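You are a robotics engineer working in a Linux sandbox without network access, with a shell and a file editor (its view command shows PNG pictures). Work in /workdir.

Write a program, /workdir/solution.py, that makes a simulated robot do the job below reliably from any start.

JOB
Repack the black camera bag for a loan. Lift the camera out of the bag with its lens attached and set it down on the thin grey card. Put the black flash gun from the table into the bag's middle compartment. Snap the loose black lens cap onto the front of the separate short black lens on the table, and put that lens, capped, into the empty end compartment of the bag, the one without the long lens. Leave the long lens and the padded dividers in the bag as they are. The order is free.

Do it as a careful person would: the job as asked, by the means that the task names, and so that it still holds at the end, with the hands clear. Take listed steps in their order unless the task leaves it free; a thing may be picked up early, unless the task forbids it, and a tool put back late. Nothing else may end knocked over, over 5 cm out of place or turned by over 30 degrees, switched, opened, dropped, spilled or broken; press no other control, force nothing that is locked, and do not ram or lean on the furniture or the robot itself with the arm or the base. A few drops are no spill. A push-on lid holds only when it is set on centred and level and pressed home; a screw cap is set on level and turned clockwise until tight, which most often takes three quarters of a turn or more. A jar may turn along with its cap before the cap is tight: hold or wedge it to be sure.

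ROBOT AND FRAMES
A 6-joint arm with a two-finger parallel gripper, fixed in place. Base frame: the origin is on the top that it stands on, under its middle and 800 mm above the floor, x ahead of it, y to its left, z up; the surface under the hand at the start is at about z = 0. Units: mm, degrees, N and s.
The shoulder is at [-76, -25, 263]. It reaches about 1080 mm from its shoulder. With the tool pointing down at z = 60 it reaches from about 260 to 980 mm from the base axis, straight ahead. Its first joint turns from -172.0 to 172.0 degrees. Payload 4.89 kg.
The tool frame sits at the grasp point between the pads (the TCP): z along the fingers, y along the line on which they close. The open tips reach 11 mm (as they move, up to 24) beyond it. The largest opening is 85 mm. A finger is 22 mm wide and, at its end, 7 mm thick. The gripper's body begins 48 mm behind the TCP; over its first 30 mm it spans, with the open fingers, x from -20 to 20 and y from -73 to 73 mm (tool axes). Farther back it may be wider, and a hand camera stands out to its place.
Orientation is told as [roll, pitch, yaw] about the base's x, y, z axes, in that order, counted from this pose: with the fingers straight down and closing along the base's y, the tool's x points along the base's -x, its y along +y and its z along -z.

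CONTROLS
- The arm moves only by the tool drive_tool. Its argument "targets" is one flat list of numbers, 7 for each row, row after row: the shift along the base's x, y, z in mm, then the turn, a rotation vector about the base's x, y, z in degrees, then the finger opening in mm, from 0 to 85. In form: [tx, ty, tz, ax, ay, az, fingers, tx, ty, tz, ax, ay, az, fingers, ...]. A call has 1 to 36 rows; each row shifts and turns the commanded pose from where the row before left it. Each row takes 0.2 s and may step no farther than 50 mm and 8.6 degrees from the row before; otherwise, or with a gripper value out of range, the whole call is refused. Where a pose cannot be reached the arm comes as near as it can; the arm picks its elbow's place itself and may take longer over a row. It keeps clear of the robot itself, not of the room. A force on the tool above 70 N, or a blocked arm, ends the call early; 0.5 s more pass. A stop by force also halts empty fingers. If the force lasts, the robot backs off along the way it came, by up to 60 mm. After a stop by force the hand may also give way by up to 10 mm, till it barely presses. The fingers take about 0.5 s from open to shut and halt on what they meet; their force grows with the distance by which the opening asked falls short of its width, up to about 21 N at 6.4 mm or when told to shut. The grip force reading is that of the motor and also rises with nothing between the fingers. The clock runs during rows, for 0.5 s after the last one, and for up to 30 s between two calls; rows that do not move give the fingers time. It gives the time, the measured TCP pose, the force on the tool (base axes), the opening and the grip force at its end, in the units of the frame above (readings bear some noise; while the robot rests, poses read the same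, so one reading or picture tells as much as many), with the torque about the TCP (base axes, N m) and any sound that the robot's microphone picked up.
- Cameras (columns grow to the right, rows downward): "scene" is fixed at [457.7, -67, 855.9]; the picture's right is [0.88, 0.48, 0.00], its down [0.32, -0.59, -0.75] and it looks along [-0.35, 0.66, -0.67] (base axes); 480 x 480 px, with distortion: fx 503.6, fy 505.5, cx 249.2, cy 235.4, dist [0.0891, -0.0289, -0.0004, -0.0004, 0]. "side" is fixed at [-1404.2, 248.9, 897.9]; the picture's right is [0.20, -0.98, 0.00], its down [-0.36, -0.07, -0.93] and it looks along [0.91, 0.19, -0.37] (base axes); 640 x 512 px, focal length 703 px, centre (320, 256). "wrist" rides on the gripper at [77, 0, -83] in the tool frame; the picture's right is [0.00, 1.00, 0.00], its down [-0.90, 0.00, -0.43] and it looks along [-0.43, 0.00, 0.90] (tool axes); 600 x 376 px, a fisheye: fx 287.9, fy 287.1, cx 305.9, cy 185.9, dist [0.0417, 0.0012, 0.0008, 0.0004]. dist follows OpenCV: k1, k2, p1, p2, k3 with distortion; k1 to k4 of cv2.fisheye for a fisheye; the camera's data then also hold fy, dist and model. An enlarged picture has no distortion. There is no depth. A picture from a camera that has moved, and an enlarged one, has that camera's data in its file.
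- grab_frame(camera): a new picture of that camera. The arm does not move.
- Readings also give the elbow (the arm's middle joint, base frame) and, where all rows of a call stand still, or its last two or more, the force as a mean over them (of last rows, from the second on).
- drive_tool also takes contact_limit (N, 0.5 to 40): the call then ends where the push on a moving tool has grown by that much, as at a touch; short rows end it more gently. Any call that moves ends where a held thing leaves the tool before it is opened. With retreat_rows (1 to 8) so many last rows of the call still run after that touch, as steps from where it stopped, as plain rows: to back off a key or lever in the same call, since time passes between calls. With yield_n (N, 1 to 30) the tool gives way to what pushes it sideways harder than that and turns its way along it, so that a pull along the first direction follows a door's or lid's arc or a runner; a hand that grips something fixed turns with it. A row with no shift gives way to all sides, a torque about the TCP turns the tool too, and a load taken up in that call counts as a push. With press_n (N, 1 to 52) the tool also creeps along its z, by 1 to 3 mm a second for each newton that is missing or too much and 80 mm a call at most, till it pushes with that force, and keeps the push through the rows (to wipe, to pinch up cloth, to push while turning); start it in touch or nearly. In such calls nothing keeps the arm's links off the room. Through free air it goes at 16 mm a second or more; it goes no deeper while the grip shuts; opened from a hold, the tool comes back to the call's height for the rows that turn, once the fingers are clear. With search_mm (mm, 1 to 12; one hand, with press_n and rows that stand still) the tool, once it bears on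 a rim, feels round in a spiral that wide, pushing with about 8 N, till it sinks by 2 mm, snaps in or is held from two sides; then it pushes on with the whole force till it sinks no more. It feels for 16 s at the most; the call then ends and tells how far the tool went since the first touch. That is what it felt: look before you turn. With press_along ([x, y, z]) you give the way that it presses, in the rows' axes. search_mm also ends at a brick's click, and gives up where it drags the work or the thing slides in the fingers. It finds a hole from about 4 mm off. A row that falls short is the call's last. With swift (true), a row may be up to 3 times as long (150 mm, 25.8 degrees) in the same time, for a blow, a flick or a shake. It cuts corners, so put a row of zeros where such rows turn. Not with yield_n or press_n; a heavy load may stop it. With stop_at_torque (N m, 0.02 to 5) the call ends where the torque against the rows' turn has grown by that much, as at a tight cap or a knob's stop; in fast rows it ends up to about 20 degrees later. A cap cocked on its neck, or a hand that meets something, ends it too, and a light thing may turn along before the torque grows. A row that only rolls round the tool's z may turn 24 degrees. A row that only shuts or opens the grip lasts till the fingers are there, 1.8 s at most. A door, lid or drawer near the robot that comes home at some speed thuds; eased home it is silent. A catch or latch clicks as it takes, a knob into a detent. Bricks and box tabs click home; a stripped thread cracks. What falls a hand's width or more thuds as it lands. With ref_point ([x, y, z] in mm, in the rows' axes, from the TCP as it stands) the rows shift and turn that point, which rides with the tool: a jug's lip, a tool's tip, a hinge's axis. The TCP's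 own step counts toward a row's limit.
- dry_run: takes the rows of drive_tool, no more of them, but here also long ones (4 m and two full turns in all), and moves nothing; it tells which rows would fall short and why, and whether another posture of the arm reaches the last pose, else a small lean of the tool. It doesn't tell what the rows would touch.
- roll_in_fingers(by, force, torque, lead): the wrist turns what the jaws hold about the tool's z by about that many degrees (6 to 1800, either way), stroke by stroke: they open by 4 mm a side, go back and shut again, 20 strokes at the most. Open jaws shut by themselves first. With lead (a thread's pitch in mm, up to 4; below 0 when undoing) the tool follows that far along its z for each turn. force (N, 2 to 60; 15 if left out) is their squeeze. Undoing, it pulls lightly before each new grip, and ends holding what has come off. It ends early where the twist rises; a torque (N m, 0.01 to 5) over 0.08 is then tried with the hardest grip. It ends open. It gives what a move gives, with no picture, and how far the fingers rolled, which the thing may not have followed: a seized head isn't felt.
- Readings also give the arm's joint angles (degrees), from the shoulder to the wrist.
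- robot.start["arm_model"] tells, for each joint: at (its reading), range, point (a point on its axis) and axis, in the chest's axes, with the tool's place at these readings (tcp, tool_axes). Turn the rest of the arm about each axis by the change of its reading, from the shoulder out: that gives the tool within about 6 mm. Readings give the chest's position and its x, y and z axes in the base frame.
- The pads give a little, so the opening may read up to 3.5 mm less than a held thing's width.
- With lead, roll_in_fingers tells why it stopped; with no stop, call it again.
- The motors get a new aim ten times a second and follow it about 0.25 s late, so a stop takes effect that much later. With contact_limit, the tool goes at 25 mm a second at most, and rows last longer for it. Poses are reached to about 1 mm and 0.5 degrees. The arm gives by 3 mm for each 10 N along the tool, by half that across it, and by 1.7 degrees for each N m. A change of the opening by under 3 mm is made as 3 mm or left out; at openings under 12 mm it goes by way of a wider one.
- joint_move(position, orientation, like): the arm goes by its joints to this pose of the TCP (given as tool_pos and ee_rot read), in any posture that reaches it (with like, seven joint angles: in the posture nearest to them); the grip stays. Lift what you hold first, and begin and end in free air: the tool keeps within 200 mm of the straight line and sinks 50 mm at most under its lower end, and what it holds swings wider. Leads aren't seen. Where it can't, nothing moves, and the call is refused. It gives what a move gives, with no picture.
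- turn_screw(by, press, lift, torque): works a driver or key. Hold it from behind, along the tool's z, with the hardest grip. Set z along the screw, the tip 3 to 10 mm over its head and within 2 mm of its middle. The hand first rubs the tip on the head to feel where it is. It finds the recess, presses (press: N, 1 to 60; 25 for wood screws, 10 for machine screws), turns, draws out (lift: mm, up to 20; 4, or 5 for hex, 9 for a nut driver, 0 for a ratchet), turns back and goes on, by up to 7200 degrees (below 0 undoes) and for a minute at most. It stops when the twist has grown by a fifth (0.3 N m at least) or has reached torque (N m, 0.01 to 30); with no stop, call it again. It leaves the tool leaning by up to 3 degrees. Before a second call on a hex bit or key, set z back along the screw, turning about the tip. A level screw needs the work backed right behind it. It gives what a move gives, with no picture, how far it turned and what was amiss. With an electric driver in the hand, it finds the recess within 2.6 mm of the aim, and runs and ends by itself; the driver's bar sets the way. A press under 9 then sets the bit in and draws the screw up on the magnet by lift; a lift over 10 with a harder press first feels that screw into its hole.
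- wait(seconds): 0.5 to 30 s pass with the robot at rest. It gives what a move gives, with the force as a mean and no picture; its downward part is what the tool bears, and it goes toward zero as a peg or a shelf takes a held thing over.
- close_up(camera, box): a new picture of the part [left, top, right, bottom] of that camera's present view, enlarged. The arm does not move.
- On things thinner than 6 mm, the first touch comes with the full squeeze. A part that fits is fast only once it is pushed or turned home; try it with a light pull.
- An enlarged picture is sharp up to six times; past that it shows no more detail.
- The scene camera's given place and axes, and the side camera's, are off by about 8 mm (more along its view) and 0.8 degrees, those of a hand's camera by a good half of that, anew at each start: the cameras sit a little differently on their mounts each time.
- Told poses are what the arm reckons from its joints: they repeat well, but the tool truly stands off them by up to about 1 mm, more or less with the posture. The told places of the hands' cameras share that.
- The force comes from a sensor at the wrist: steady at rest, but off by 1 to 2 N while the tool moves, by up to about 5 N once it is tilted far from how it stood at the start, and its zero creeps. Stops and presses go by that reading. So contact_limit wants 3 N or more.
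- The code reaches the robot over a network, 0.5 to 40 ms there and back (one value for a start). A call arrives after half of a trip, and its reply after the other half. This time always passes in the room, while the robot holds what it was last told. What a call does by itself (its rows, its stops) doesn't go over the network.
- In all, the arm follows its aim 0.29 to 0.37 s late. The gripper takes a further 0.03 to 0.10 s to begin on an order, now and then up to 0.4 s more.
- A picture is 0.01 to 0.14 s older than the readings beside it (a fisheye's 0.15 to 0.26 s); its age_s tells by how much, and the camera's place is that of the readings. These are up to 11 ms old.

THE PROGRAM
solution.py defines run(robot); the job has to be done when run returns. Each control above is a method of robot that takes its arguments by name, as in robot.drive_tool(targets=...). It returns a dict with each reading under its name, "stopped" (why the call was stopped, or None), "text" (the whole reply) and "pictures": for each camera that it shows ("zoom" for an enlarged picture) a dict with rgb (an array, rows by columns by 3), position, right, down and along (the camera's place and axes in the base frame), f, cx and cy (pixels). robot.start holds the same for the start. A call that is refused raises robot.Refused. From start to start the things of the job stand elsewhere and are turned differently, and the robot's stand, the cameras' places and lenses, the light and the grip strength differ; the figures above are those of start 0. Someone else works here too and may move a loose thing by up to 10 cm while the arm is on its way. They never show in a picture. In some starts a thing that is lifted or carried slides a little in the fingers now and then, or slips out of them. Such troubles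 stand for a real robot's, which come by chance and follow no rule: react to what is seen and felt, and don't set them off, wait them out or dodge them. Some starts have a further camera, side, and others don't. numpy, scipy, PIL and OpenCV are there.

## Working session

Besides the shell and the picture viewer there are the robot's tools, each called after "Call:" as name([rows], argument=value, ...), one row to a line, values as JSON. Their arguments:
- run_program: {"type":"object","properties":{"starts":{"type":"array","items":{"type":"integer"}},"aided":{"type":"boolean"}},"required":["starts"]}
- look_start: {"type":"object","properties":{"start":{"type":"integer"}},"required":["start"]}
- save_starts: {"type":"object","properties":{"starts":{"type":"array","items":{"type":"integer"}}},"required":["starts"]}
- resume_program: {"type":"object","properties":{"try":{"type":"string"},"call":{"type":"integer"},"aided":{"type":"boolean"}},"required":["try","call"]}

Start 0 reads:
time_s: 0.0
tool_pos: [-162.7, 473.5, 444.8]
ee_rot: [0.0, 0.0, -0.1]
contact_force: [0.0, 0.0, 0.0]
torque: [0.0, 0.0, 0.0]
opening: 85.3
grip_force: 0.0
joint angles: [100.4, 1.9, 0.0, 88.2, 90.1, 90.0, 100.4]
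elbow: [50.9, 13.2, 688.0]
chest position: [0.1, 0.1, 263.2]
chest axes: [[1.0, -0.0002, 0.0], [0.0002, 1.0, 0.0], [0.0, 0.0, 1.0]]
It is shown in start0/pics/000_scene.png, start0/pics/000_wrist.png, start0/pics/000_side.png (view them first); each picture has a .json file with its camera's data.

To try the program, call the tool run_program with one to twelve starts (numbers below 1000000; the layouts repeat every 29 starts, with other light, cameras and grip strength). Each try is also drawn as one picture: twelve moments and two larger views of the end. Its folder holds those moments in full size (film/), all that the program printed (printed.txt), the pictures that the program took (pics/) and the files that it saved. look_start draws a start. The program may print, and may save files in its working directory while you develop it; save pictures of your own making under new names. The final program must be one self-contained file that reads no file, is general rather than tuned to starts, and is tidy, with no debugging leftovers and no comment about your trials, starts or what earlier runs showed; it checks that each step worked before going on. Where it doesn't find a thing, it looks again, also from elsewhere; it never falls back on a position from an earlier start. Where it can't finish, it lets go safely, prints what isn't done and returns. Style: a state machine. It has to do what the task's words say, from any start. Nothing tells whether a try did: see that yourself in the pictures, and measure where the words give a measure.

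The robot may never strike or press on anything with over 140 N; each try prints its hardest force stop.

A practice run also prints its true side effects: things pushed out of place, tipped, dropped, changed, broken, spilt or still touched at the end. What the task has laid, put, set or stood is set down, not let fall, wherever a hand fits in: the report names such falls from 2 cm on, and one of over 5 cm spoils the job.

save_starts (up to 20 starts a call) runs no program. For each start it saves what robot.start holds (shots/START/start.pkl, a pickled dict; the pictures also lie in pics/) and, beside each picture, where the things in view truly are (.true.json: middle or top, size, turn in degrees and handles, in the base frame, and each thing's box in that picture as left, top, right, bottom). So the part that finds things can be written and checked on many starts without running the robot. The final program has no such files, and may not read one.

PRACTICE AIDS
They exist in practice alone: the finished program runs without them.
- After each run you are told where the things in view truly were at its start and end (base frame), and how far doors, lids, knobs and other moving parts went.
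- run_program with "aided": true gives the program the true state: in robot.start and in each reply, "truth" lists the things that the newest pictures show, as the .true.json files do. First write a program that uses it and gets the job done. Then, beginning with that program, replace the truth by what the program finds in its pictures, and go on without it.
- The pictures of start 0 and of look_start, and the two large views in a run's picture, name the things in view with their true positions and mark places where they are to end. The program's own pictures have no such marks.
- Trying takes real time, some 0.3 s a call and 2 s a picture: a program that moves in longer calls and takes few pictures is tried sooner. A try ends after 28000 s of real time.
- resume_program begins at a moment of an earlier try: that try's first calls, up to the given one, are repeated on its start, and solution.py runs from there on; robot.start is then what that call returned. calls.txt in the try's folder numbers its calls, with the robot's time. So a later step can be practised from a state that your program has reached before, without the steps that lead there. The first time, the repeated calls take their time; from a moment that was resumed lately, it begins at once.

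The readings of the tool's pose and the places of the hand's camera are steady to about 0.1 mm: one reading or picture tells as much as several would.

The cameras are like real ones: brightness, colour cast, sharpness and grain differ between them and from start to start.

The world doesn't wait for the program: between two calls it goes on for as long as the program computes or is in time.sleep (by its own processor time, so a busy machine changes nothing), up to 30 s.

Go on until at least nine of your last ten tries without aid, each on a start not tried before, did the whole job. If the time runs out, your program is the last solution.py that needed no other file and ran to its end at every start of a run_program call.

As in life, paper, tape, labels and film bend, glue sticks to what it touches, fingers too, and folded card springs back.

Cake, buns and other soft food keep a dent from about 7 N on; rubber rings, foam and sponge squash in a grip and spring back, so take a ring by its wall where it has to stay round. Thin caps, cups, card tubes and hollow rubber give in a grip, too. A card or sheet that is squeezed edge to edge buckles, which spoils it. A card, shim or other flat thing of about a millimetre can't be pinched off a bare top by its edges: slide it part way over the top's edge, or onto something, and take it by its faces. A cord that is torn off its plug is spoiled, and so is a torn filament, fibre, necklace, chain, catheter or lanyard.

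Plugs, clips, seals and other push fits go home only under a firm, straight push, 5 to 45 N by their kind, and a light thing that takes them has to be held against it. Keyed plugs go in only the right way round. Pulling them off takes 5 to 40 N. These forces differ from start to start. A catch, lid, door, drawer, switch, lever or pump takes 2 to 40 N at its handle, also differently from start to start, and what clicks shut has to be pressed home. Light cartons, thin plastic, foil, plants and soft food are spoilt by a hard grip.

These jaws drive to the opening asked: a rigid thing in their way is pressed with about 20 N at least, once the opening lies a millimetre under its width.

```bash
cd /workdir; ls -laR . | head -50; cat start0/pics/*.json; nproc; free -g; python3 -c "import cv2, scipy, numpy; print(cv2.__version__, scipy.__version__, numpy.__version__)"; pip list 2>/dev/null
```

```text
.:
total 16
drwxr-xr-x  4 agent agent 4096 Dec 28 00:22 .
drwxr-xr-x 22 root  root  4096 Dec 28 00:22 ..
drwxr-xr-x  2 agent agent 4096 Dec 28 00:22 pics
drwxr-xr-x  3 agent agent 4096 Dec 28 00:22 start0

./pics:
total 8
drwxr-xr-x 2 agent agent 4096 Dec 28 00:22 .
drwxr-xr-x 4 agent agent 4096 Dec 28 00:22 ..

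./start0:
total 12
drwxr-xr-x 3 agent agent 4096 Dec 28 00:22 .
drwxr-xr-x 4 agent agent 4096 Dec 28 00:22 ..
drwxr-xr-x 2 agent agent 4096 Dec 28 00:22 pics

./start0/pics:
total 1040
drwxr-xr-x 2 agent agent   4096 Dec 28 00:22 .
drwxr-xr-x 3 agent agent   4096 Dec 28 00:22 ..
-rw-r--r-- 1 agent agent    273 Jan  1  1970 000_scene.json
-rw-r--r-- 1 agent agent 322022 Jan  1  1970 000_scene.png
-rw-r--r-- 1 agent agent    195 Jan  1  1970 000_side.json
-rw-r--r-- 1 agent agent 384364 Jan  1  1970 000_side.png
-rw-r--r-- 1 agent agent    268 Jan  1  1970 000_wrist.json
-rw-r--r-- 1 agent agent 334775 Jan  1  1970 000_wrist.png
{"position": [457.7, -67.0, 855.9], "right": [0.8798, 0.4753, 0.0], "down": [0.3168, -0.5863, -0.7456], "along": [-0.3544, 0.656, -0.6664], "f": 503.6, "cx": 249.2, "cy": 235.4, "fy": 505.5, "dist": [0.0891, -0.0289, -0.0004, -0.0004, 0], "model": "radial", "age_s": 0.038}{"position": [-1404.2, 248.9, 897.9], "right": [0.2022, -0.9793, 0.0], "down": [-0.3583, -0.074, -0.9307], "along": [0.9114, 0.1882, -0.3659], "f": 703.4, "cx": 320.0, "cy": 256.0, "age_s": 0.03}{"position": [-239.9, 473.3, 527.2], "right": [0.0007, 1.0, -0.0009], "down": [0.903, -0.0002, 0.4296], "along": [0.4296, -0.0011, -0.903], "f": 287.9, "cx": 305.9, "cy": 185.9, "fy": 287.1, "dist": [0.0417, 0.0012, 0.0008, 0.0004], "model": "fisheye", "age_s": 0.174}2
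               total        used        free      shared  buff/cache   available
Mem:               3           0           3           0           0           3
Swap:              0           0           0
4.12.0 1.16.1 2.3.5
```

View /workdir/start0/pics/000_scene.png

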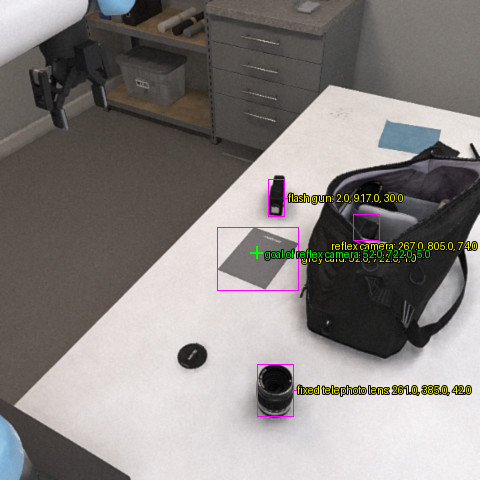

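View /workdir/start0/pics/000_wrist.png

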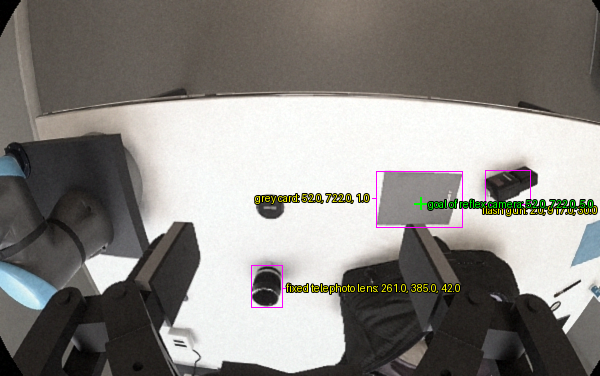

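View /workdir/start0/pics/000_side.png

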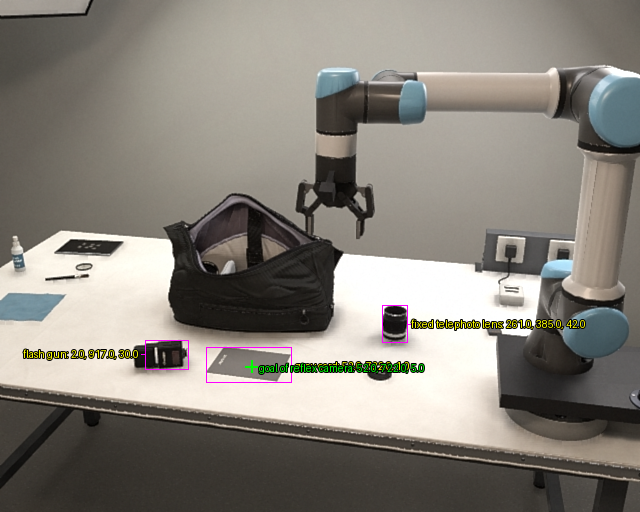

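Call:
save_starts(starts=[0,1,2,3,4,5,6,7,8,9,10,11,12,13,14,15,16,17,18,19])

```text
shots/0: start.pkl, pics/000_scene.true.json, pics/000_wrist.true.json, pics/000_side.true.json
shots/1: start.pkl, pics/000_scene.true.json, pics/000_wrist.true.json, pics/000_side.true.json
shots/2: start.pkl, pics/000_scene.true.json, pics/000_wrist.true.json, pics/000_side.true.json
shots/3: start.pkl, pics/000_scene.true.json, pics/000_wrist.true.json, pics/000_side.true.json
shots/4: start.pkl, pics/000_scene.true.json, pics/000_wrist.true.json, pics/000_side.true.json
shots/5: start.pkl, pics/000_scene.true.json, pics/000_wrist.true.json, pics/000_side.true.json
shots/6: start.pkl, pics/000_scene.true.json, pics/000_wrist.true.json, pics/000_side.true.json
shots/7: start.pkl, pics/000_scene.true.json, pics/000_wrist.true.json, pics/000_side.true.json
shots/8: start.pkl, pics/000_scene.true.json, pics/000_wrist.true.json, pics/000_side.true.json
shots/9: start.pkl, pics/000_scene.true.json, pics/000_wrist.true.json, pics/000_side.true.json
shots/10: start.pkl, pics/000_scene.true.json, pics/000_wrist.true.json, pics/000_side.true.json
shots/11: start.pkl, pics/000_scene.true.json, pics/000_wrist.true.json, pics/000_side.true.json
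shots/12: start.pkl, pics/000_scene.true.json, pics/000_wrist.true.json, pics/000_side.true.json
shots/13: start.pkl, pics/000_scene.true.json, pics/000_wrist.true.json, pics/000_side.true.json
shots/14: start.pkl, pics/000_scene.true.json, pics/000_wrist.true.json, pics/000_side.true.json
shots/15: start.pkl, pics/000_scene.true.json, pics/000_wrist.true.json, pics/000_side.true.json
shots/16: start.pkl, pics/000_scene.true.json, pics/000_wrist.true.json, pics/000_side.true.json
shots/17: start.pkl, pics/000_scene.true.json, pics/000_wrist.true.json, pics/000_side.true.json
shots/18: start.pkl, pics/000_scene.true.json, pics/000_wrist.true.json, pics/000_side.true.json
shots/19: start.pkl, pics/000_scene.true.json, pics/000_wrist.true.json, pics/000_side.true.json
```

```bash
cd /workdir; ls shots/0 shots/0/pics; for f in shots/0/pics/*.true.json; do echo $f; cat $f; echo; done; python3 -c "
import pickle
d=pickle.load(open('shots/0/start.pkl','rb'))
for k,v in d.items():
    if k=='pictures':
        for c,p in v.items(): print(c,{kk:(vv if kk!='rgb' else vv.shape) for kk,vv in p.items()})
    else: print(k,repr(v))
"
```

```text
shots/0:
pics
start.pkl

shots/0/pics:
000_scene.json
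000_scene.png
000_scene.true.json
000_side.json
000_side.png
000_side.true.json
000_wrist.json
000_wrist.png
000_wrist.true.json
shots/0/pics/000_scene.true.json
{"time_s": 0.0, "things": [{"name": "reflex camera", "centre": [267.0, 805.0, 74.0], "size": [123.0, 84.0, 70.0], "yaw": -139.0, "tilt": 90, "foot_top_z": [12.0, 135.0], "box": [353, 214, 379, 240]}, {"name": "grey card", "centre": [52.0, 722.0, 1.0], "size": [130.0, 180.0, 2.0], "yaw": 179.0, "tilt": 0, "foot_top_z": [0.0, 2.0], "box": [217, 227, 298, 290]}, {"name": "flash gun", "centre": [2.0, 917.0, 30.0], "size": [60.0, 38.0, 100.0], "yaw": -56.0, "tilt": 90, "foot_top_z": [0.0, 60.0], "box": [268, 179, 284, 216]}, {"name": "fixed telephoto lens", "centre": [261.0, 385.0, 42.0], "size": [60.0, 60.0, 84.0], "yaw": 111.0, "tilt": 0, "foot_top_z": [0.0, 84.0], "box": [257, 364, 293, 416]}]}
shots/0/pics/000_side.true.json
{"time_s": 0.0, "things": [{"name": "reflex camera", "centre": [267.0, 805.0, 74.0], "size": [123.0, 84.0, 70.0], "yaw": -139.0, "tilt": 90, "foot_top_z": [12.0, 135.0]}, {"name": "grey card", "centre": [52.0, 722.0, 1.0], "size": [130.0, 180.0, 2.0], "yaw": 179.0, "tilt": 0, "foot_top_z": [0.0, 2.0], "box": [206, 347, 291, 382]}, {"name": "flash gun", "centre": [2.0, 917.0, 30.0], "size": [60.0, 38.0, 100.0], "yaw": -56.0, "tilt": 90, "foot_top_z": [0.0, 60.0], "box": [145, 340, 188, 369]}, {"name": "fixed telephoto lens", "centre": [261.0, 385.0, 42.0], "size": [60.0, 60.0, 84.0], "yaw": 111.0, "tilt": 0, "foot_top_z": [0.0, 84.0], "box": [382, 305, 407, 342]}]}
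shots/0/pics/000_wrist.true.json
{"time_s": 0.0, "things": [{"name": "reflex camera", "centre": [267.0, 805.0, 74.0], "size": [123.0, 84.0, 70.0], "yaw": -139.0, "tilt": 90, "foot_top_z": [12.0, 135.0]}, {"name": "grey card", "centre": [52.0, 722.0, 1.0], "size": [130.0, 180.0, 2.0], "yaw": 179.0, "tilt": 0, "foot_top_z": [0.0, 2.0], "box": [376, 171, 462, 227]}, {"name": "flash gun", "centre": [2.0, 917.0, 30.0], "size": [60.0, 38.0, 100.0], "yaw": -56.0, "tilt": 90, "foot_top_z": [0.0, 60.0], "box": [485, 170, 530, 204]}, {"name": "fixed telephoto lens", "centre": [261.0, 385.0, 42.0], "size": [60.0, 60.0, 84.0], "yaw": 111.0, "tilt": 0, "foot_top_z": [0.0, 84.0], "box": [251, 265, 282, 307]}]}
stopped None
text 'time_s: 0.0\ntool_pos: [-162.7, 473.5, 444.8]\nee_rot: [0.0, 0.0, -0.1]\ncontact_force: [0.0, 0.0, 0.0]\ntorque: [0.0, 0.0, 0.0]\nopening: 85.3\ngrip_force: 0.0\njoint angles: [100.4, 1.9, 0.0, 88.2, 90.1, 90.0, 100.4]\nelbow: [50.9, 13.2, 688.0]\nchest position: [0.1, 0.1, 263.2]\nchest axes: [[1.0, -0.0002, 0.0], [0.0002, 1.0, 0.0], [0.0, 0.0, 1.0]]'
time_s 0.0
tool_pos [-162.7, 473.5, 444.8]
ee_rot [0.0, 0.0, -0.1]
contact_force [0.0, 0.0, 0.0]
torque [0.0, 0.0, 0.0]
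opening 85.3
grip_force 0.0
joint angles [100.4, 1.9, 0.0, 88.2, 90.1, 90.0, 100.4]
elbow [50.9, 13.2, 688.0]
chest position [0.1, 0.1, 263.2]
chest axes [[1.0, -0.0002, 0.0], [0.0002, 1.0, 0.0], [0.0, 0.0, 1.0]]
scene {'position': array([457.7, -67. , 855.9]), 'right': array([0.8798, 0.4753, 0.    ]), 'down': array([ 0.3168, -0.5863, -0.7456]), 'along': array([-0.3544,  0.656 , -0.6664]), 'f': 503.6, 'cx': 249.2, 'cy': 235.4, 'fy': 505.5, 'dist': array([ 0.0891, -0.0289, -0.0004, -0.0004,  0.    ]), 'model': 'radial', 'age_s': 0.038, 'rgb': (480, 480, 3)}
wrist {'position': array([-239.9,  473.3,  527.2]), 'right': array([ 7.e-04,  1.e+00, -9.e-04]), 'down': array([ 9.030e-01, -2.000e-04,  4.296e-01]), 'along': array([ 0.4296, -0.0011, -0.903 ]), 'f': 287.9, 'cx': 305.9, 'cy': 185.9, 'fy': 287.1, 'dist': array([0.0417, 0.0012, 0.0008, 0.0004]), 'model': 'fisheye', 'age_s': 0.174, 'rgb': (376, 600, 3)}
side {'position': array([-1404.2,   248.9,   897.9]), 'right': array([ 0.2022, -0.9793,  0.    ]), 'down': array([-0.3583, -0.074 , -0.9307]), 'along': array([ 0.9114,  0.1882, -0.3659]), 'f': 703.4, 'cx': 320.0, 'cy': 256.0, 'age_s': 0.03, 'rgb': (512, 640, 3)}
arm_model {'at': [100.38, 1.92, 0.0, 88.21, 90.11, 90.03, 100.44], 'range': [[-170.0, 170.0], [-95.0, 112.0], [0.0, 0.0], [2.0, 164.0], [-66.0, 273.0], [-170.0, 170.0], [-175.0, 175.0]], 'point': [[60.0, 0.0, 0.0], [-75.7, -24.9, 0.0], [-75.7, -24.9, 0.0], [50.6, 12.7, 424.8], [-20.1, 398.3, 423.9], [-145.0, 375.4, 423.9], [-163.0, 473.7, 323.9]], 'axis': [[0.0, 0.0, 1.0], [-0.9836, -0.1802, 0.0], [0.0, 0.0, 0.0], [-0.9836, -0.1802, 0.0], [0.9836, 0.1802, 0.0], [0.1802, -0.9836, 0.0004], [0.0006, -0.0003, -1.0]], 'slides': [False, False, False, False, False, False, False], 'tcp': [-162.9, 473.7, 181.8], 'tool_axes':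 [[-1.0, 0.001, -0.0006], [0.001, 1.0, -0.0003], [0.0006, -0.0003, -1.0]]}
```

Call:
save_starts(starts=[20,21,22,23,24,25,26,27,28])

```text
shots/20: start.pkl, pics/000_scene.true.json, pics/000_wrist.true.json, pics/000_side.true.json
shots/21: start.pkl, pics/000_scene.true.json, pics/000_wrist.true.json, pics/000_side.true.json
shots/22: start.pkl, pics/000_scene.true.json, pics/000_wrist.true.json, pics/000_side.true.json
shots/23: start.pkl, pics/000_scene.true.json, pics/000_wrist.true.json, pics/000_side.true.json
shots/24: start.pkl, pics/000_scene.true.json, pics/000_wrist.true.json, pics/000_side.true.json
shots/25: start.pkl, pics/000_scene.true.json, pics/000_wrist.true.json, pics/000_side.true.json
shots/26: start.pkl, pics/000_scene.true.json, pics/000_wrist.true.json, pics/000_side.true.json
shots/27: start.pkl, pics/000_scene.true.json, pics/000_wrist.true.json, pics/000_side.true.json
shots/28: start.pkl, pics/000_scene.true.json, pics/000_wrist.true.json, pics/000_side.true.json
```

```bash
cd /workdir; python3 -c "
import pickle,json,glob
for s in range(20):
    d=pickle.load(open(f'shots/{s}/start.pkl','rb'))
    print(s,d['tool_pos'],d['ee_rot'],list(d['pictures']),d['pictures']['scene']['position'],d['pictures']['scene']['along'], d['chest position'])
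    seen={}
    for f in glob.glob(f'shots/{s}/pics/*.true.json'):
        for t in json.load(open(f))['things']:
            seen[t['name']]=t
    for n,t in seen.items():
        print('    ',n,t['centre'],t['size'],t['yaw'],t['tilt'],t['foot_top_z'],{k:v for k,v in t.items() if k not in ('name','centre','size','yaw','tilt','foot_top_z','box')})
"
```

```text
0 [-162.7, 473.5, 444.8] [0.0, 0.0, -0.1] ['scene', 'wrist', 'side'] [457.7 -67.  855.9] [-0.3544  0.656  -0.6664] [0.1, 0.1, 263.2]
     reflex camera [267.0, 805.0, 74.0] [123.0, 84.0, 70.0] -139.0 90 [12.0, 135.0] {}
     grey card [52.0, 722.0, 1.0] [130.0, 180.0, 2.0] 179.0 0 [0.0, 2.0] {}
     flash gun [2.0, 917.0, 30.0] [60.0, 38.0, 100.0] -56.0 90 [0.0, 60.0] {}
     fixed telephoto lens [261.0, 385.0, 42.0] [60.0, 60.0, 84.0] 111.0 0 [0.0, 84.0] {}
1 [424.3, 354.6, 444.5] [-0.1, 0.0, 0.1] ['scene', 'wrist', 'side'] [ 781.2 -224.3  884.8] [-0.265   0.6176 -0.7405] [-0.1, -0.1, 262.9]
     reflex camera [793.0, 416.0, 74.0] [123.0, 84.0, 70.0] 176.0 90 [12.0, 135.0] {}
     grey card [463.0, 585.0, 1.0] [130.0, 180.0, 2.0] 170.0 0 [0.0, 2.0] {}
     flash gun [685.0, 682.0, 30.0] [60.0, 38.0, 100.0] -101.0 90 [0.0, 60.0] {}
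     fixed telephoto lens [519.0, 156.0, 42.0] [60.0, 60.0, 84.0] 179.0 0 [0.0, 84.0] {}
     zip pull [624.0, 324.0, 60.0] [44.0, 28.0, 8.0] 146.0 77 [38.0, 83.0] {}
2 [336.6, 276.4, 448.0] [0.0, 0.2, 0.0] ['scene', 'wrist', 'side'] [783.1 306.6 873.6] [-0.6788  0.2675 -0.6839] [-0.1, -0.0, 263.1]
     reflex camera [267.0, 805.0, 74.0] [123.0, 84.0, 70.0] -139.0 90 [12.0, 135.0] {}
     grey card [6.0, 704.0, 1.0] [130.0, 180.0, 2.0] 55.0 0 [0.0, 2.0] {}
     flash gun [2.0, 917.0, 30.0] [60.0, 38.0, 100.0] -56.0 90 [0.0, 60.0] {}
     fixed telephoto lens [227.0, 419.0, 42.0] [60.0, 60.0, 84.0] 11.0 0 [0.0, 84.0] {}
     zip pull [416.0, 641.0, 205.0] [64.0, 32.0, 8.0] -70.0 52 [175.0, 236.0] {}Traceback (most recent call last):
  File "<string>", line 11, in <module>
    print('    ',n,t['centre'],t['size'],t['yaw'],t['tilt'],t['foot_top_z'],{k:v for k,v in t.items() if k not in ('name','centre','size','yaw','tilt','foot_top_z','box')})
                               ~^^^^^^^^
KeyError: 'size'
```

```bash
cd /workdir; python3 -c "
import pickle,json,glob
for s in range(29):
    d=pickle.load(open(f'shots/{s}/start.pkl','rb'))
    print(s,d['tool_pos'],list(d['pictures'])[2:],d['pictures']['scene']['position'],d['pictures']['scene']['along'])
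    seen={}
    for f in glob.glob(f'shots/{s}/pics/*.true.json'):
        for t in json.load(open(f))['things']:
            seen[t['name']]=t
    print('    ','; '.join(n[:12]+' '+str([int(x) for x in t['centre']])+' '+str(t.get('yaw'))+' '+(str(t.get('size')) if n not in ('reflex camera','grey card','flash gun','fixed telephoto lens') else '') for n,t in seen.items()))
"; cat shots/2/pics/*.true.json
```

```text
0 [-162.7, 473.5, 444.8] ['side'] [457.7 -67.  855.9] [-0.3544  0.656  -0.6664]
     reflex camer [267, 805, 74] -139.0 ; grey card [52, 722, 1] 179.0 ; flash gun [2, 917, 30] -56.0 ; fixed teleph [261, 385, 42] 111.0 
1 [424.3, 354.6, 444.5] ['side'] [ 781.2 -224.3  884.8] [-0.265   0.6176 -0.7405]
     reflex camer [793, 416, 74] 176.0 ; grey card [463, 585, 1] 170.0 ; flash gun [685, 682, 30] -101.0 ; fixed teleph [519, 156, 42] 179.0 ; zip pull [624, 324, 60] 146.0 [44.0, 28.0, 8.0]
2 [336.6, 276.4, 448.0] ['side'] [783.1 306.6 873.6] [-0.6788  0.2675 -0.6839]
     reflex camer [267, 805, 74] -139.0 ; grey card [6, 704, 1] 55.0 ; flash gun [2, 917, 30] -56.0 ; fixed teleph [227, 419, 42] 11.0 ; zip pull [416, 641, 205] -70.0 [64.0, 32.0, 8.0]; focus ring [227, 419, 51] None None
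3 [474.2, 188.7, 476.1] ['side'] [ 640.6 -478.8 1243. ] [-0.0763  0.6083 -0.79  ]
{"time_s": 0.0, "things": [{"name": "reflex camera", "centre": [267.0, 805.0, 74.0], "size": [123.0, 84.0, 70.0], "yaw": -139.0, "tilt": 90, "foot_top_z": [12.0, 135.0], "box": [354, 266, 392, 293]}, {"name": "grey card", "centre": [6.0, 704.0, 1.0], "size": [130.0, 180.0, 2.0], "yaw": 55.0, "tilt": 0, "foot_top_z": [0.0, 2.0], "box": [254, 226, 312, 279]}, {"name": "flash gun", "centre": [2.0, 917.0, 30.0], "size": [60.0, 38.0, 100.0], "yaw": -56.0, "tilt": 90, "foot_top_z": [0.0, 60.0], "box": [338, 207, 368, 240]}, {"name": "fixed telephoto lens", "centre": [227.0, 419.0, 42.0], "size": [60.0, 60.0, 84.0], "yaw": 11.0, "tilt": 0, "foot_top_z": [0.0, 84.0], "box": [192, 315, 223, 359]}, {"name": "zip pull", "centre": [341.0, 593.0, 231.0], "size": [53.0, 32.0, 8.0], "yaw": -84.0, "tilt": 18, "foot_top_z": [219.0, 243.0], "box": [299, 291, 324, 310]}, {"name": "focus ring", "centre": [227.0, 419.0, 51.0], "moves": "turns", "axis": [0.0, 0.0, 1.0], "pivot": [227.0, 419.0, 51.0], "now": 0.0, "shut_open": [0.0, 150.0], "box": [191, 326, 223, 354]}, {"name": "zip pull", "centre": [416.0, 641.0, 205.0], "size": [64.0, 32.0, 8.0], "yaw": -70.0, "tilt": 52, "foot_top_z": [175.0, 236.0], "box": [341, 317, 365, 348]}]}{"time_s": 0.0, "things": [{"name": "reflex camera", "centre": [267.0, 805.0, 74.0], "size": [123.0, 84.0, 70.0], "yaw": -139.0, "tilt": 90, "foot_top_z": [12.0, 135.0]}, {"name": "grey card", "centre": [6.0, 704.0, 1.0], "size": [130.0, 180.0, 2.0], "yaw": 55.0, "tilt": 0, "foot_top_z": [0.0, 2.0], "box": [153, 381, 295, 463]}, {"name": "flash gun", "centre": [2.0, 917.0, 30.0], "size": [60.0, 38.0, 100.0], "yaw": -56.0, "tilt": 90, "foot_top_z": [0.0, 60.0], "box": [63, 365, 133, 410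]}, {"name": "fixed telephoto lens", "centre": [227.0, 419.0, 42.0], "size": [60.0, 60.0, 84.0], "yaw": 11.0, "tilt": 0, "foot_top_z": [0.0, 84.0], "box": [396, 320, 433, 374]}, {"name": "zip pull", "centre": [341.0, 593.0, 231.0], "size": [53.0, 32.0, 8.0], "yaw": -84.0, "tilt": 18, "foot_top_z": [219.0, 243.0], "box": [320, 221, 344, 232]}, {"name": "focus ring", "centre": [227.0, 419.0, 51.0], "moves": "turns", "axis": [0.0, 0.0, 1.0], "pivot": [227.0, 419.0, 51.0], "now": 0.0, "shut_open": [0.0, 150.0], "box": [396, 333, 434, 361]}, {"name": "zip pull", "centre": [416.0, 641.0, 205.0], "size": [64.0, 32.0, 8.0], "yaw": -70.0, "tilt": 52, "foot_top_z": [175.0, 236.0]}]}{"time_s": 0.0, "things": [{"name": "reflex camera", "centre": [267.0, 805.0, 74.0], "size": [123.0, 84.0, 70.0], "yaw": -139.0, "tilt": 90, "foot_top_z": [12.0, 135.0], "box": [577, 82, 605, 121]}, {"name": "grey card", "centre": [6.0, 704.0, 1.0], "size": [130.0, 180.0, 2.0], "yaw": 55.0, "tilt": 0, "foot_top_z": [0.0, 2.0], "box": [454, -108, 583, 33]}, {"name": "flash gun", "centre": [2.0, 917.0, 30.0], "size": [60.0, 38.0, 100.0], "yaw": -56.0, "tilt": 90, "foot_top_z": [0.0, 60.0], "box": [565, -47, 626, 18]}, {"name": "fixed telephoto lens", "centre": [227.0, 419.0, 42.0], "size": [60.0, 60.0, 84.0], "yaw": 11.0, "tilt": 0, "foot_top_z": [0.0, 84.0], "box": [373, 19, 425, 64]}, {"name": "zip pull", "centre": [341.0, 593.0, 231.0], "size": [53.0, 32.0, 8.0], "yaw": -84.0, "tilt": 18, "foot_top_z": [219.0, 243.0], "box": [529, 133, 563, 159]}, {"name": "focus ring", "centre": [227.0, 419.0, 51.0], "moves": "turns", "axis": [0.0, 0.0, 1.0], "pivot": [227.0, 419.0, 51.0], "now": 0.0, "shut_open": [0.0, 150.0], "box": [374, 19, 409, 63]}, {"name": "zip pull", "centre": [416.0, 641.0, 205.0], "size": [64.0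, 32.0, 8.0], "yaw": -70.0, "tilt": 52, "foot_top_z": [175.0, 236.0], "box": [524, 177, 562, 198]}]}Traceback (most recent call last):
  File "<string>", line 10, in <module>
    print('    ','; '.join(n[:12]+' '+str([int(x) for x in t['centre']])+' '+str(t.get('yaw'))+' '+(str(t.get('size')) if n not in ('reflex camera','grey card','flash gun','fixed telephoto lens') else '') for n,t in seen.items()))
                 ~~~~~~~~~^^^^^^^^^^^^^^^^^^^^^^^^^^^^^^^^^^^^^^^^^^^^^^^^^^^^^^^^^^^^^^^^^^^^^^^^^^^^^^^^^^^^^^^^^^^^^^^^^^^^^^^^^^^^^^^^^^^^^^^^^^^^^^^^^^^^^^^^^^^^^^^^^^^^^^^^^^^^^^^^^^^^^^^^^^^^^^^^^^^^^^^^^^^^^^^^^^^^^^^^^^^
  File "<string>", line 10, in <genexpr>
    print('    ','; '.join(n[:12]+' '+str([int(x) for x in t['centre']])+' '+str(t.get('yaw'))+' '+(str(t.get('size')) if n not in ('reflex camera','grey card','flash gun','fixed telephoto lens') else '') for n,t in seen.items()))
                                                           ~^^^^^^^^^^
KeyError: 'centre'
```

```bash
cd /workdir; python3 -c "
import pickle,json,glob
other={}
for s in range(29):
    d=pickle.load(open(f'shots/{s}/start.pkl','rb'))
    seen={}
    for f in glob.glob(f'shots/{s}/pics/*.true.json'):
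        for t in json.load(open(f))['things']:
            if t['name'] in ('reflex camera','grey card','flash gun','fixed telephoto lens'): seen[t['name']]=t
            else: other.setdefault(t['name'],(s,t))
    print(s,[int(v) for v in d['tool_pos']],len(d['pictures']),d['pictures']['scene']['position'].astype(int),'; '.join(n[:6]+' '+str([int(x) for x in t['centre']])+' '+str(int(t.get('yaw'))) for n,t in sorted(seen.items())), set(tuple(t['size']) for t in seen.values())-{(123,84,70),(130,180,2),(60,38,100),(60,60,84)})
for k,v in other.items(): print(v)
"
python3 -c "
from PIL import Image
import numpy as np
for k in range(2):
    W=Image.new('RGB',(480*4,480*4))
    for i in range(16):
        s=k*16+i
        if s<29: W.paste(Image.open(f'/workdir/shots/{s}/pics/000_scene.png'),((i%4)*480,(i//4)*480))
    W.save(f'/workdir/pics/scenes{k}.png')
"
```

```text
0 [-162, 473, 444] 3 [457 -67 855] fixed  [261, 385, 42] 111; flash  [2, 917, 30] -56; grey c [52, 722, 1] 179; reflex [267, 805, 74] -139 set()
1 [424, 354, 444] 3 [ 781 -224  884] fixed  [519, 156, 42] 179; flash  [685, 682, 30] -101; grey c [463, 585, 1] 170; reflex [793, 416, 74] 176 set()
2 [336, 276, 448] 3 [783 306 873] fixed  [227, 419, 42] 11; flash  [2, 917, 30] -56; grey c [6, 704, 1] 55; reflex [267, 805, 74] -139 set()
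3 [474, 188, 476] 3 [ 640 -478 1243] fixed  [491, 129, 42] -78; flash  [685, 682, 30] -101; grey c [509, 540, 1] 81; reflex [793, 416, 74] 176 set()
4 [192, 503, 438] 3 [721 294 942] fixed  [191, 417, 42] -74; flash  [2, 917, 30] -56; grey c [23, 704, 1] 112; reflex [267, 805, 74] -139 set()
5 [566, -65, 461] 3 [1040 -378 1233] fixed  [457, 182, 42] -30; flash  [685, 682, 30] -101; grey c [524, 541, 1] 34; reflex [793, 416, 74] 176 set()
6 [113, 526, 428] 3 [ 114 1298  847] fixed  [218, 387, 42] 3; flash  [2, 917, 30] -56; grey c [49, 536, 1] -57; reflex [267, 805, 74] -139 set()
7 [475, 296, 470] 3 [1006 -142  897] fixed  [445, 86, 42] 24; flash  [649, 647, 30] -101; grey c [356, 414, 1] 161; reflex [758, 380, 74] 176 set()
8 [384, 285, 463] 3 [769 352 974] fixed  [212, 371, 42] -70; flash  [2, 917, 30] -56; grey c [50, 613, 1] 70; reflex [267, 805, 74] -139 set()
9 [-58, 439, 488] 3 [ 388 1283 1314] fixed  [255, 361, 42] -108; flash  [2, 917, 30] -56; grey c [28, 533, 1] 93; reflex [267, 805, 74] -139 set()
10 [268, 494, 484] 3 [ 942 -106  942] fixed  [426, 169, 42] -152; flash  [685, 682, 30] -101; grey c [310, 414, 1] -102; reflex [793, 416, 74] 176 set()
11 [433, -22, 465] 3 [1050  840  858] fixed  [483, 158, 42] 54; flash  [685, 682, 30] -101; grey c [546, 553, 1] -48; reflex [793, 416, 74] 176 set()
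12 [-253, 469, 454] 3 [537 206 958] fixed  [221, 396, 42] -84; flash  [2, 917, 30] -56; grey c [73, 566, 1] 2; reflex [267, 805, 74] -139 set()
13 [162, 482, 443] 3 [762 657 946] fixed  [257, 475, 42] 83; flash  [2, 967, 30] -56; grey c [7, 612, 1] 63; reflex [267, 855, 74] -139 set()
14 [560, -11, 502] 3 [ 515 -752  907] fixed  [477, -251, 42] -81; flash  [967, -2, 30] -146; grey c [714, 59, 1] -62; reflex [855, -267, 74] 131 set()
15 [429, 360, 503] 3 [676 856 978] fixed  [244, 423, 42] 113; flash  [2, 917, 30] -56; grey c [-6, 631, 1] -42; reflex [267, 805, 74] -139 set()
16 [22, 560, 442] 3 [ 838  250 1297] fixed  [262, 474, 42] 118; flash  [2, 967, 30] -56; grey c [71, 724, 1] 48; reflex [267, 855, 74] -139 set()
17 [447, 337, 483] 3 [1083   68  931] fixed  [474, 163, 42] 154; flash  [685, 682, 30] -101; grey c [450, 552, 1] 44; reflex [793, 416, 74] 176 set()
18 [403, 196, 487] 3 [ 458  275 1177] fixed  [507, 144, 42] -1; flash  [685, 682, 30] -101; grey c [392, 474, 1] 41; reflex [793, 416, 74] 176 set()
19 [270, 355, 474] 3 [814 600 951] fixed  [231, 419, 42] 88; flash  [2, 917, 30] -56; grey c [83, 755, 1] -100; reflex [267, 805, 74] -139 set()
20 [467, 134, 515] 3 [1202 -585 1486] fixed  [480, 120, 42] 25; flash  [685, 682, 30] -101; grey c [485, 597, 1] -37; reflex [793, 416, 74] 176 set()
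21 [507, 46, 481] 3 [ 825 -227  949] fixed  [404, 123, 42] 9; flash  [649, 647, 30] -101; grey c [385, 452, 1] -123; reflex [758, 380, 74] 176 set()
22 [446, -89, 484] 3 [ 815 -100 1023] fixed  [465, 129, 42] -79; flash  [685, 682, 30] -101; grey c [361, 482, 1] -57; reflex [793, 416, 74] 176 set()
23 [-47, 558, 418] 3 [835 591 910] fixed  [265, 416, 42] 45; flash  [2, 917, 30] -56; grey c [29, 636, 1] -92; reflex [267, 805, 74] -139 set()
24 [378, 244, 519] 3 [ 743 -277  935] fixed  [441, 112, 42] -174; flash  [649, 647, 30] -101; grey c [479, 590, 1] 134; reflex [758, 380, 74] 176 set()
25 [125, 457, 507] 3 [890 -90 936] fixed  [424, 138, 42] 13; flash  [649, 647, 30] -101; grey c [313, 423, 1] -135; reflex [758, 380, 74] 176 set()
26 [304, 455, 472] 3 [ 504 -381  814] fixed  [466, 156, 42] 57; flash  [685, 682, 30] -101; grey c [310, 431, 1] -15; reflex [793, 416, 74] 176 set()
27 [551, -132, 471] 3 [1053 -136  922] fixed  [498, 181, 42] -28; flash  [685, 682, 30] -101; grey c [310, 428, 1] -78; reflex [793, 416, 74] 176 set()
28 [509, 95, 520] 3 [ 764 -174 1029] fixed  [438, 73, 42] -178; flash  [649, 647, 30] -101; grey c [385, 475, 1] 132; reflex [758, 380, 74] 176 set()
(1, {'name': 'zip pull', 'centre': [696.0, 214.0, 231.0], 'size': [53.0, 32.0, 8.0], 'yaw': -129.0, 'tilt': 18, 'foot_top_z': [219.0, 243.0], 'box': [202, 294, 229, 320]})
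(2, {'name': 'focus ring', 'centre': [227.0, 419.0, 51.0], 'moves': 'turns', 'axis': [0.0, 0.0, 1.0], 'pivot': [227.0, 419.0, 51.0], 'now': 0.0, 'shut_open': [0.0, 150.0], 'box': [374, 19, 409, 63]})
(3, {'name': 'right bag compartment', 'top': [739.0, 275.0, 12.0], 'size': [124.0, 132.0], 'yaw': -135.0})
(4, {'name': 'battery door', 'centre': [268.0, 764.0, 115.0], 'moves': 'turns', 'axis': [0.0, 0.0, -1.0], 'pivot': [246.0, 764.0, 115.0], 'now': 0.0, 'shut_open': [0.0, 110.0]})
(4, {'name': 'card door', 'centre': [244.0, 797.0, 136.0], 'moves': 'turns', 'axis': [0.0, 1.0, 0.0], 'pivot': [250.0, 799.0, 136.0], 'now': -0.0, 'shut_open': [0.0, 120.0], 'box': [482, 150, 500, 158]})
(4, {'name': 'fixed telephoto aperture ring', 'centre': [191.0, 417.0, 13.0], 'moves': 'turns', 'axis': [0.0, 0.0, 1.0], 'pivot': [191.0, 417.0, 13.0], 'now': 0.0, 'shut_open': [0.0, 45.0]})
(4, {'name': 'right divider tab', 'centre': [238.0, 752.0, 76.0], 'moves': 'turns', 'axis': [0.0, 0.0, 1.0], 'pivot': [250.0, 742.0, 70.0], 'now': 0.0, 'shut_open': [-70.0, 70.0]})
(6, {'name': 'fifty-five millimetre lens cap', 'centre': [70.0, 400.0, 2.0], 'size': [60.0, 60.0, 5.0], 'yaw': -90.0, 'tilt': 0, 'foot_top_z': [0.0, 5.0], 'box': [212, 59, 247, 96]})
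```

View /workdir/pics/scenes0.png

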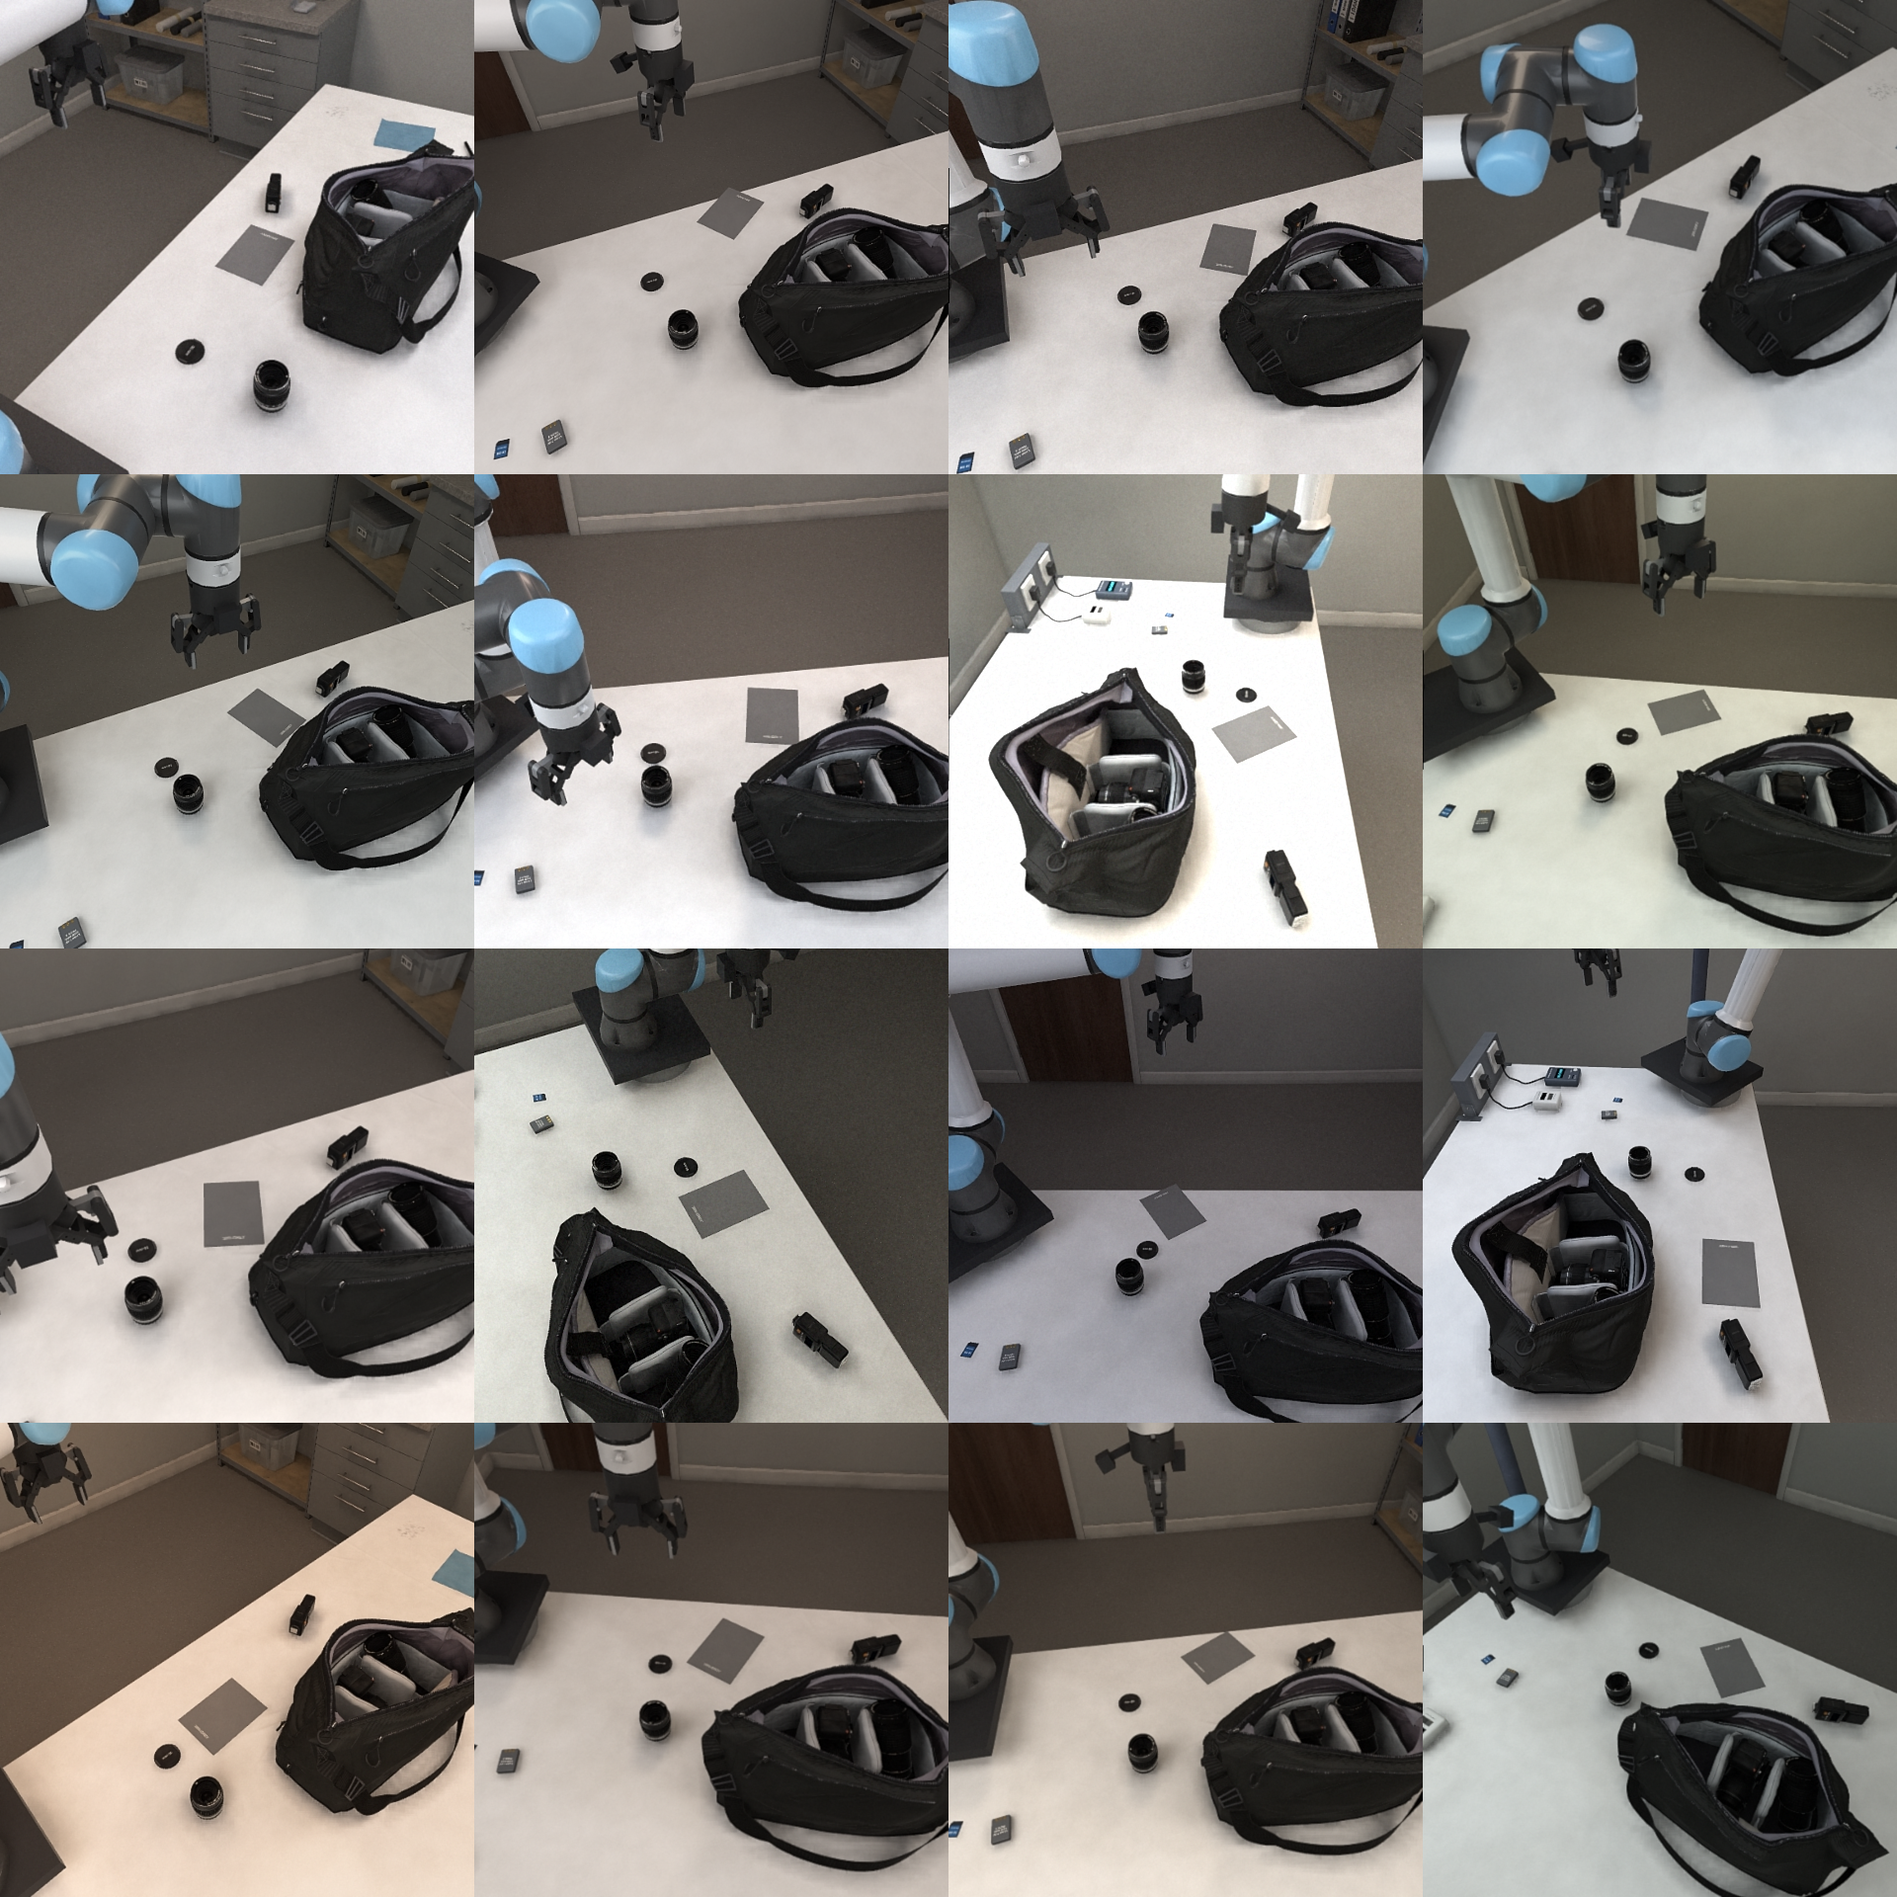

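```bash
mkdir -p /workdir/dev && cd /workdir && cat > dev/lib.py <<'EOF'
import numpy as np, cv2, json, pickle, math
from scipy.spatial.transform import Rotation as Rot
R0 = np.diag([-1.0, 1.0, -1.0])
def rpy(e): return Rot.from_euler('xyz', e, degrees=True).as_matrix() @ R0
def Rz(a): return Rot.from_euler('z', a, degrees=True).as_matrix()
class Arm:
    def __init__(s, robot):
        s.r = robot; s.last = robot.start
        s.p = np.array(robot.start['tool_pos'], float); s.R = rpy(robot.start['ee_rot']); s.g = min(85., robot.start['opening'])
    def upd(s, r):
        s.last = r
        return r
    def pos(s): return np.array(s.last['tool_pos'], float)
    def rot(s): return rpy(s.last['ee_rot'])
    def go(s, p=None, R=None, g=None, step=45., astep=8., hold=0, **kw):
        p = s.p if p is None else np.array(p, float); R = s.R if R is None else R; g = s.g if g is None else g
        d = p - s.p; rv = Rot.from_matrix(R @ s.R.T).as_rotvec(degrees=True)
        n = max(1, math.ceil(np.linalg.norm(d)/step), math.ceil(np.linalg.norm(rv)/astep))
        rows = [list(d/n)+list(rv/n)+[g]]*n + [[0]*6+[g]]*hold
        s.g = g
        while rows:
            r = s.upd(s.r.drive_tool(targets=[float(v) for row in rows[:36] for v in row], **kw)); rows = rows[36:]
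            if r['stopped']:
                print('STOP', r['stopped']); s.p = s.pos(); s.R = s.rot(); return r
        s.p, s.R = p, R
        return r
    def show(s, tag=''):
        r = s.last
        print(tag, r['time_s'], 'pos', r['tool_pos'], 'rot', r['ee_rot'], 'F', r['contact_force'], 'T', r['torque'], 'open', r['opening'], r['grip_force'])
def camR(yaw, tilt=25.5):
    "tool orientation whose camera looks straight down"
    return Rz(yaw) @ Rot.from_euler('y', tilt, degrees=True).as_matrix() @ R0
CAM = np.array([77., 0, -83.])
EOF
cat > dev/e1.py <<'EOF'
def run(robot):
    a = Arm(robot)
    print(robot.start.get('truth'))
    alltruth = {}
    def snap(tag, zoom=None):
        r = robot.grab_frame(camera='wrist')
        print(tag, list(r.keys()) if tag=='a' else '', r['pictures']['wrist']['position'], r['pictures']['wrist']['along'])
        for t in r.get('truth', []) : alltruth[t['name']+str(t.get('centre',t.get('top')))] = t
        if zoom:
            r = robot.close_up(camera='wrist', box=zoom)
            if tag=='a': print({k:(v if k!='rgb' else v.shape) for k,v in r['pictures']['zoom'].items()}, r['text'])
            for t in r.get('truth', []) : alltruth[t['name']+str(t.get('centre',t.get('top')))] = t
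    def view(c, yaw, tilt=25.5):
        R = camR(yaw, tilt)
        r = a.go(np.array(c) - R @ CAM, R)
        a.show('view')
        return r
    r = view([280, 740, 560], 0)
    print(r['text'], list(r['pictures']))
    snap('a', [170, 20, 470, 320])
    view([280, 800, 420], 0); snap('b', [170, 20, 470, 320])
    view([280, 680, 420], 0); snap('c', [170, 20, 470, 320])
    view([280, 680, 420], 90); snap('d', [170, 20, 470, 320])
    view([280, 790, 420], 90); snap('e', [170, 20, 470, 320])
    view([2, 880, 420], 90)
    view([2, 900, 250], 90); snap('f', [206, 86, 406, 286])
    view([100, 400, 400], 90)
    view([261, 385, 250], 90); snap('g', [236, 116, 376, 256])
    view([100, 400, 200], 90); snap('h', [206, 86, 406, 286])
    for k, t in alltruth.items(): print(t)
EOF
cat dev/lib.py dev/e1.py > solution.py
```

```text
(no output)
```

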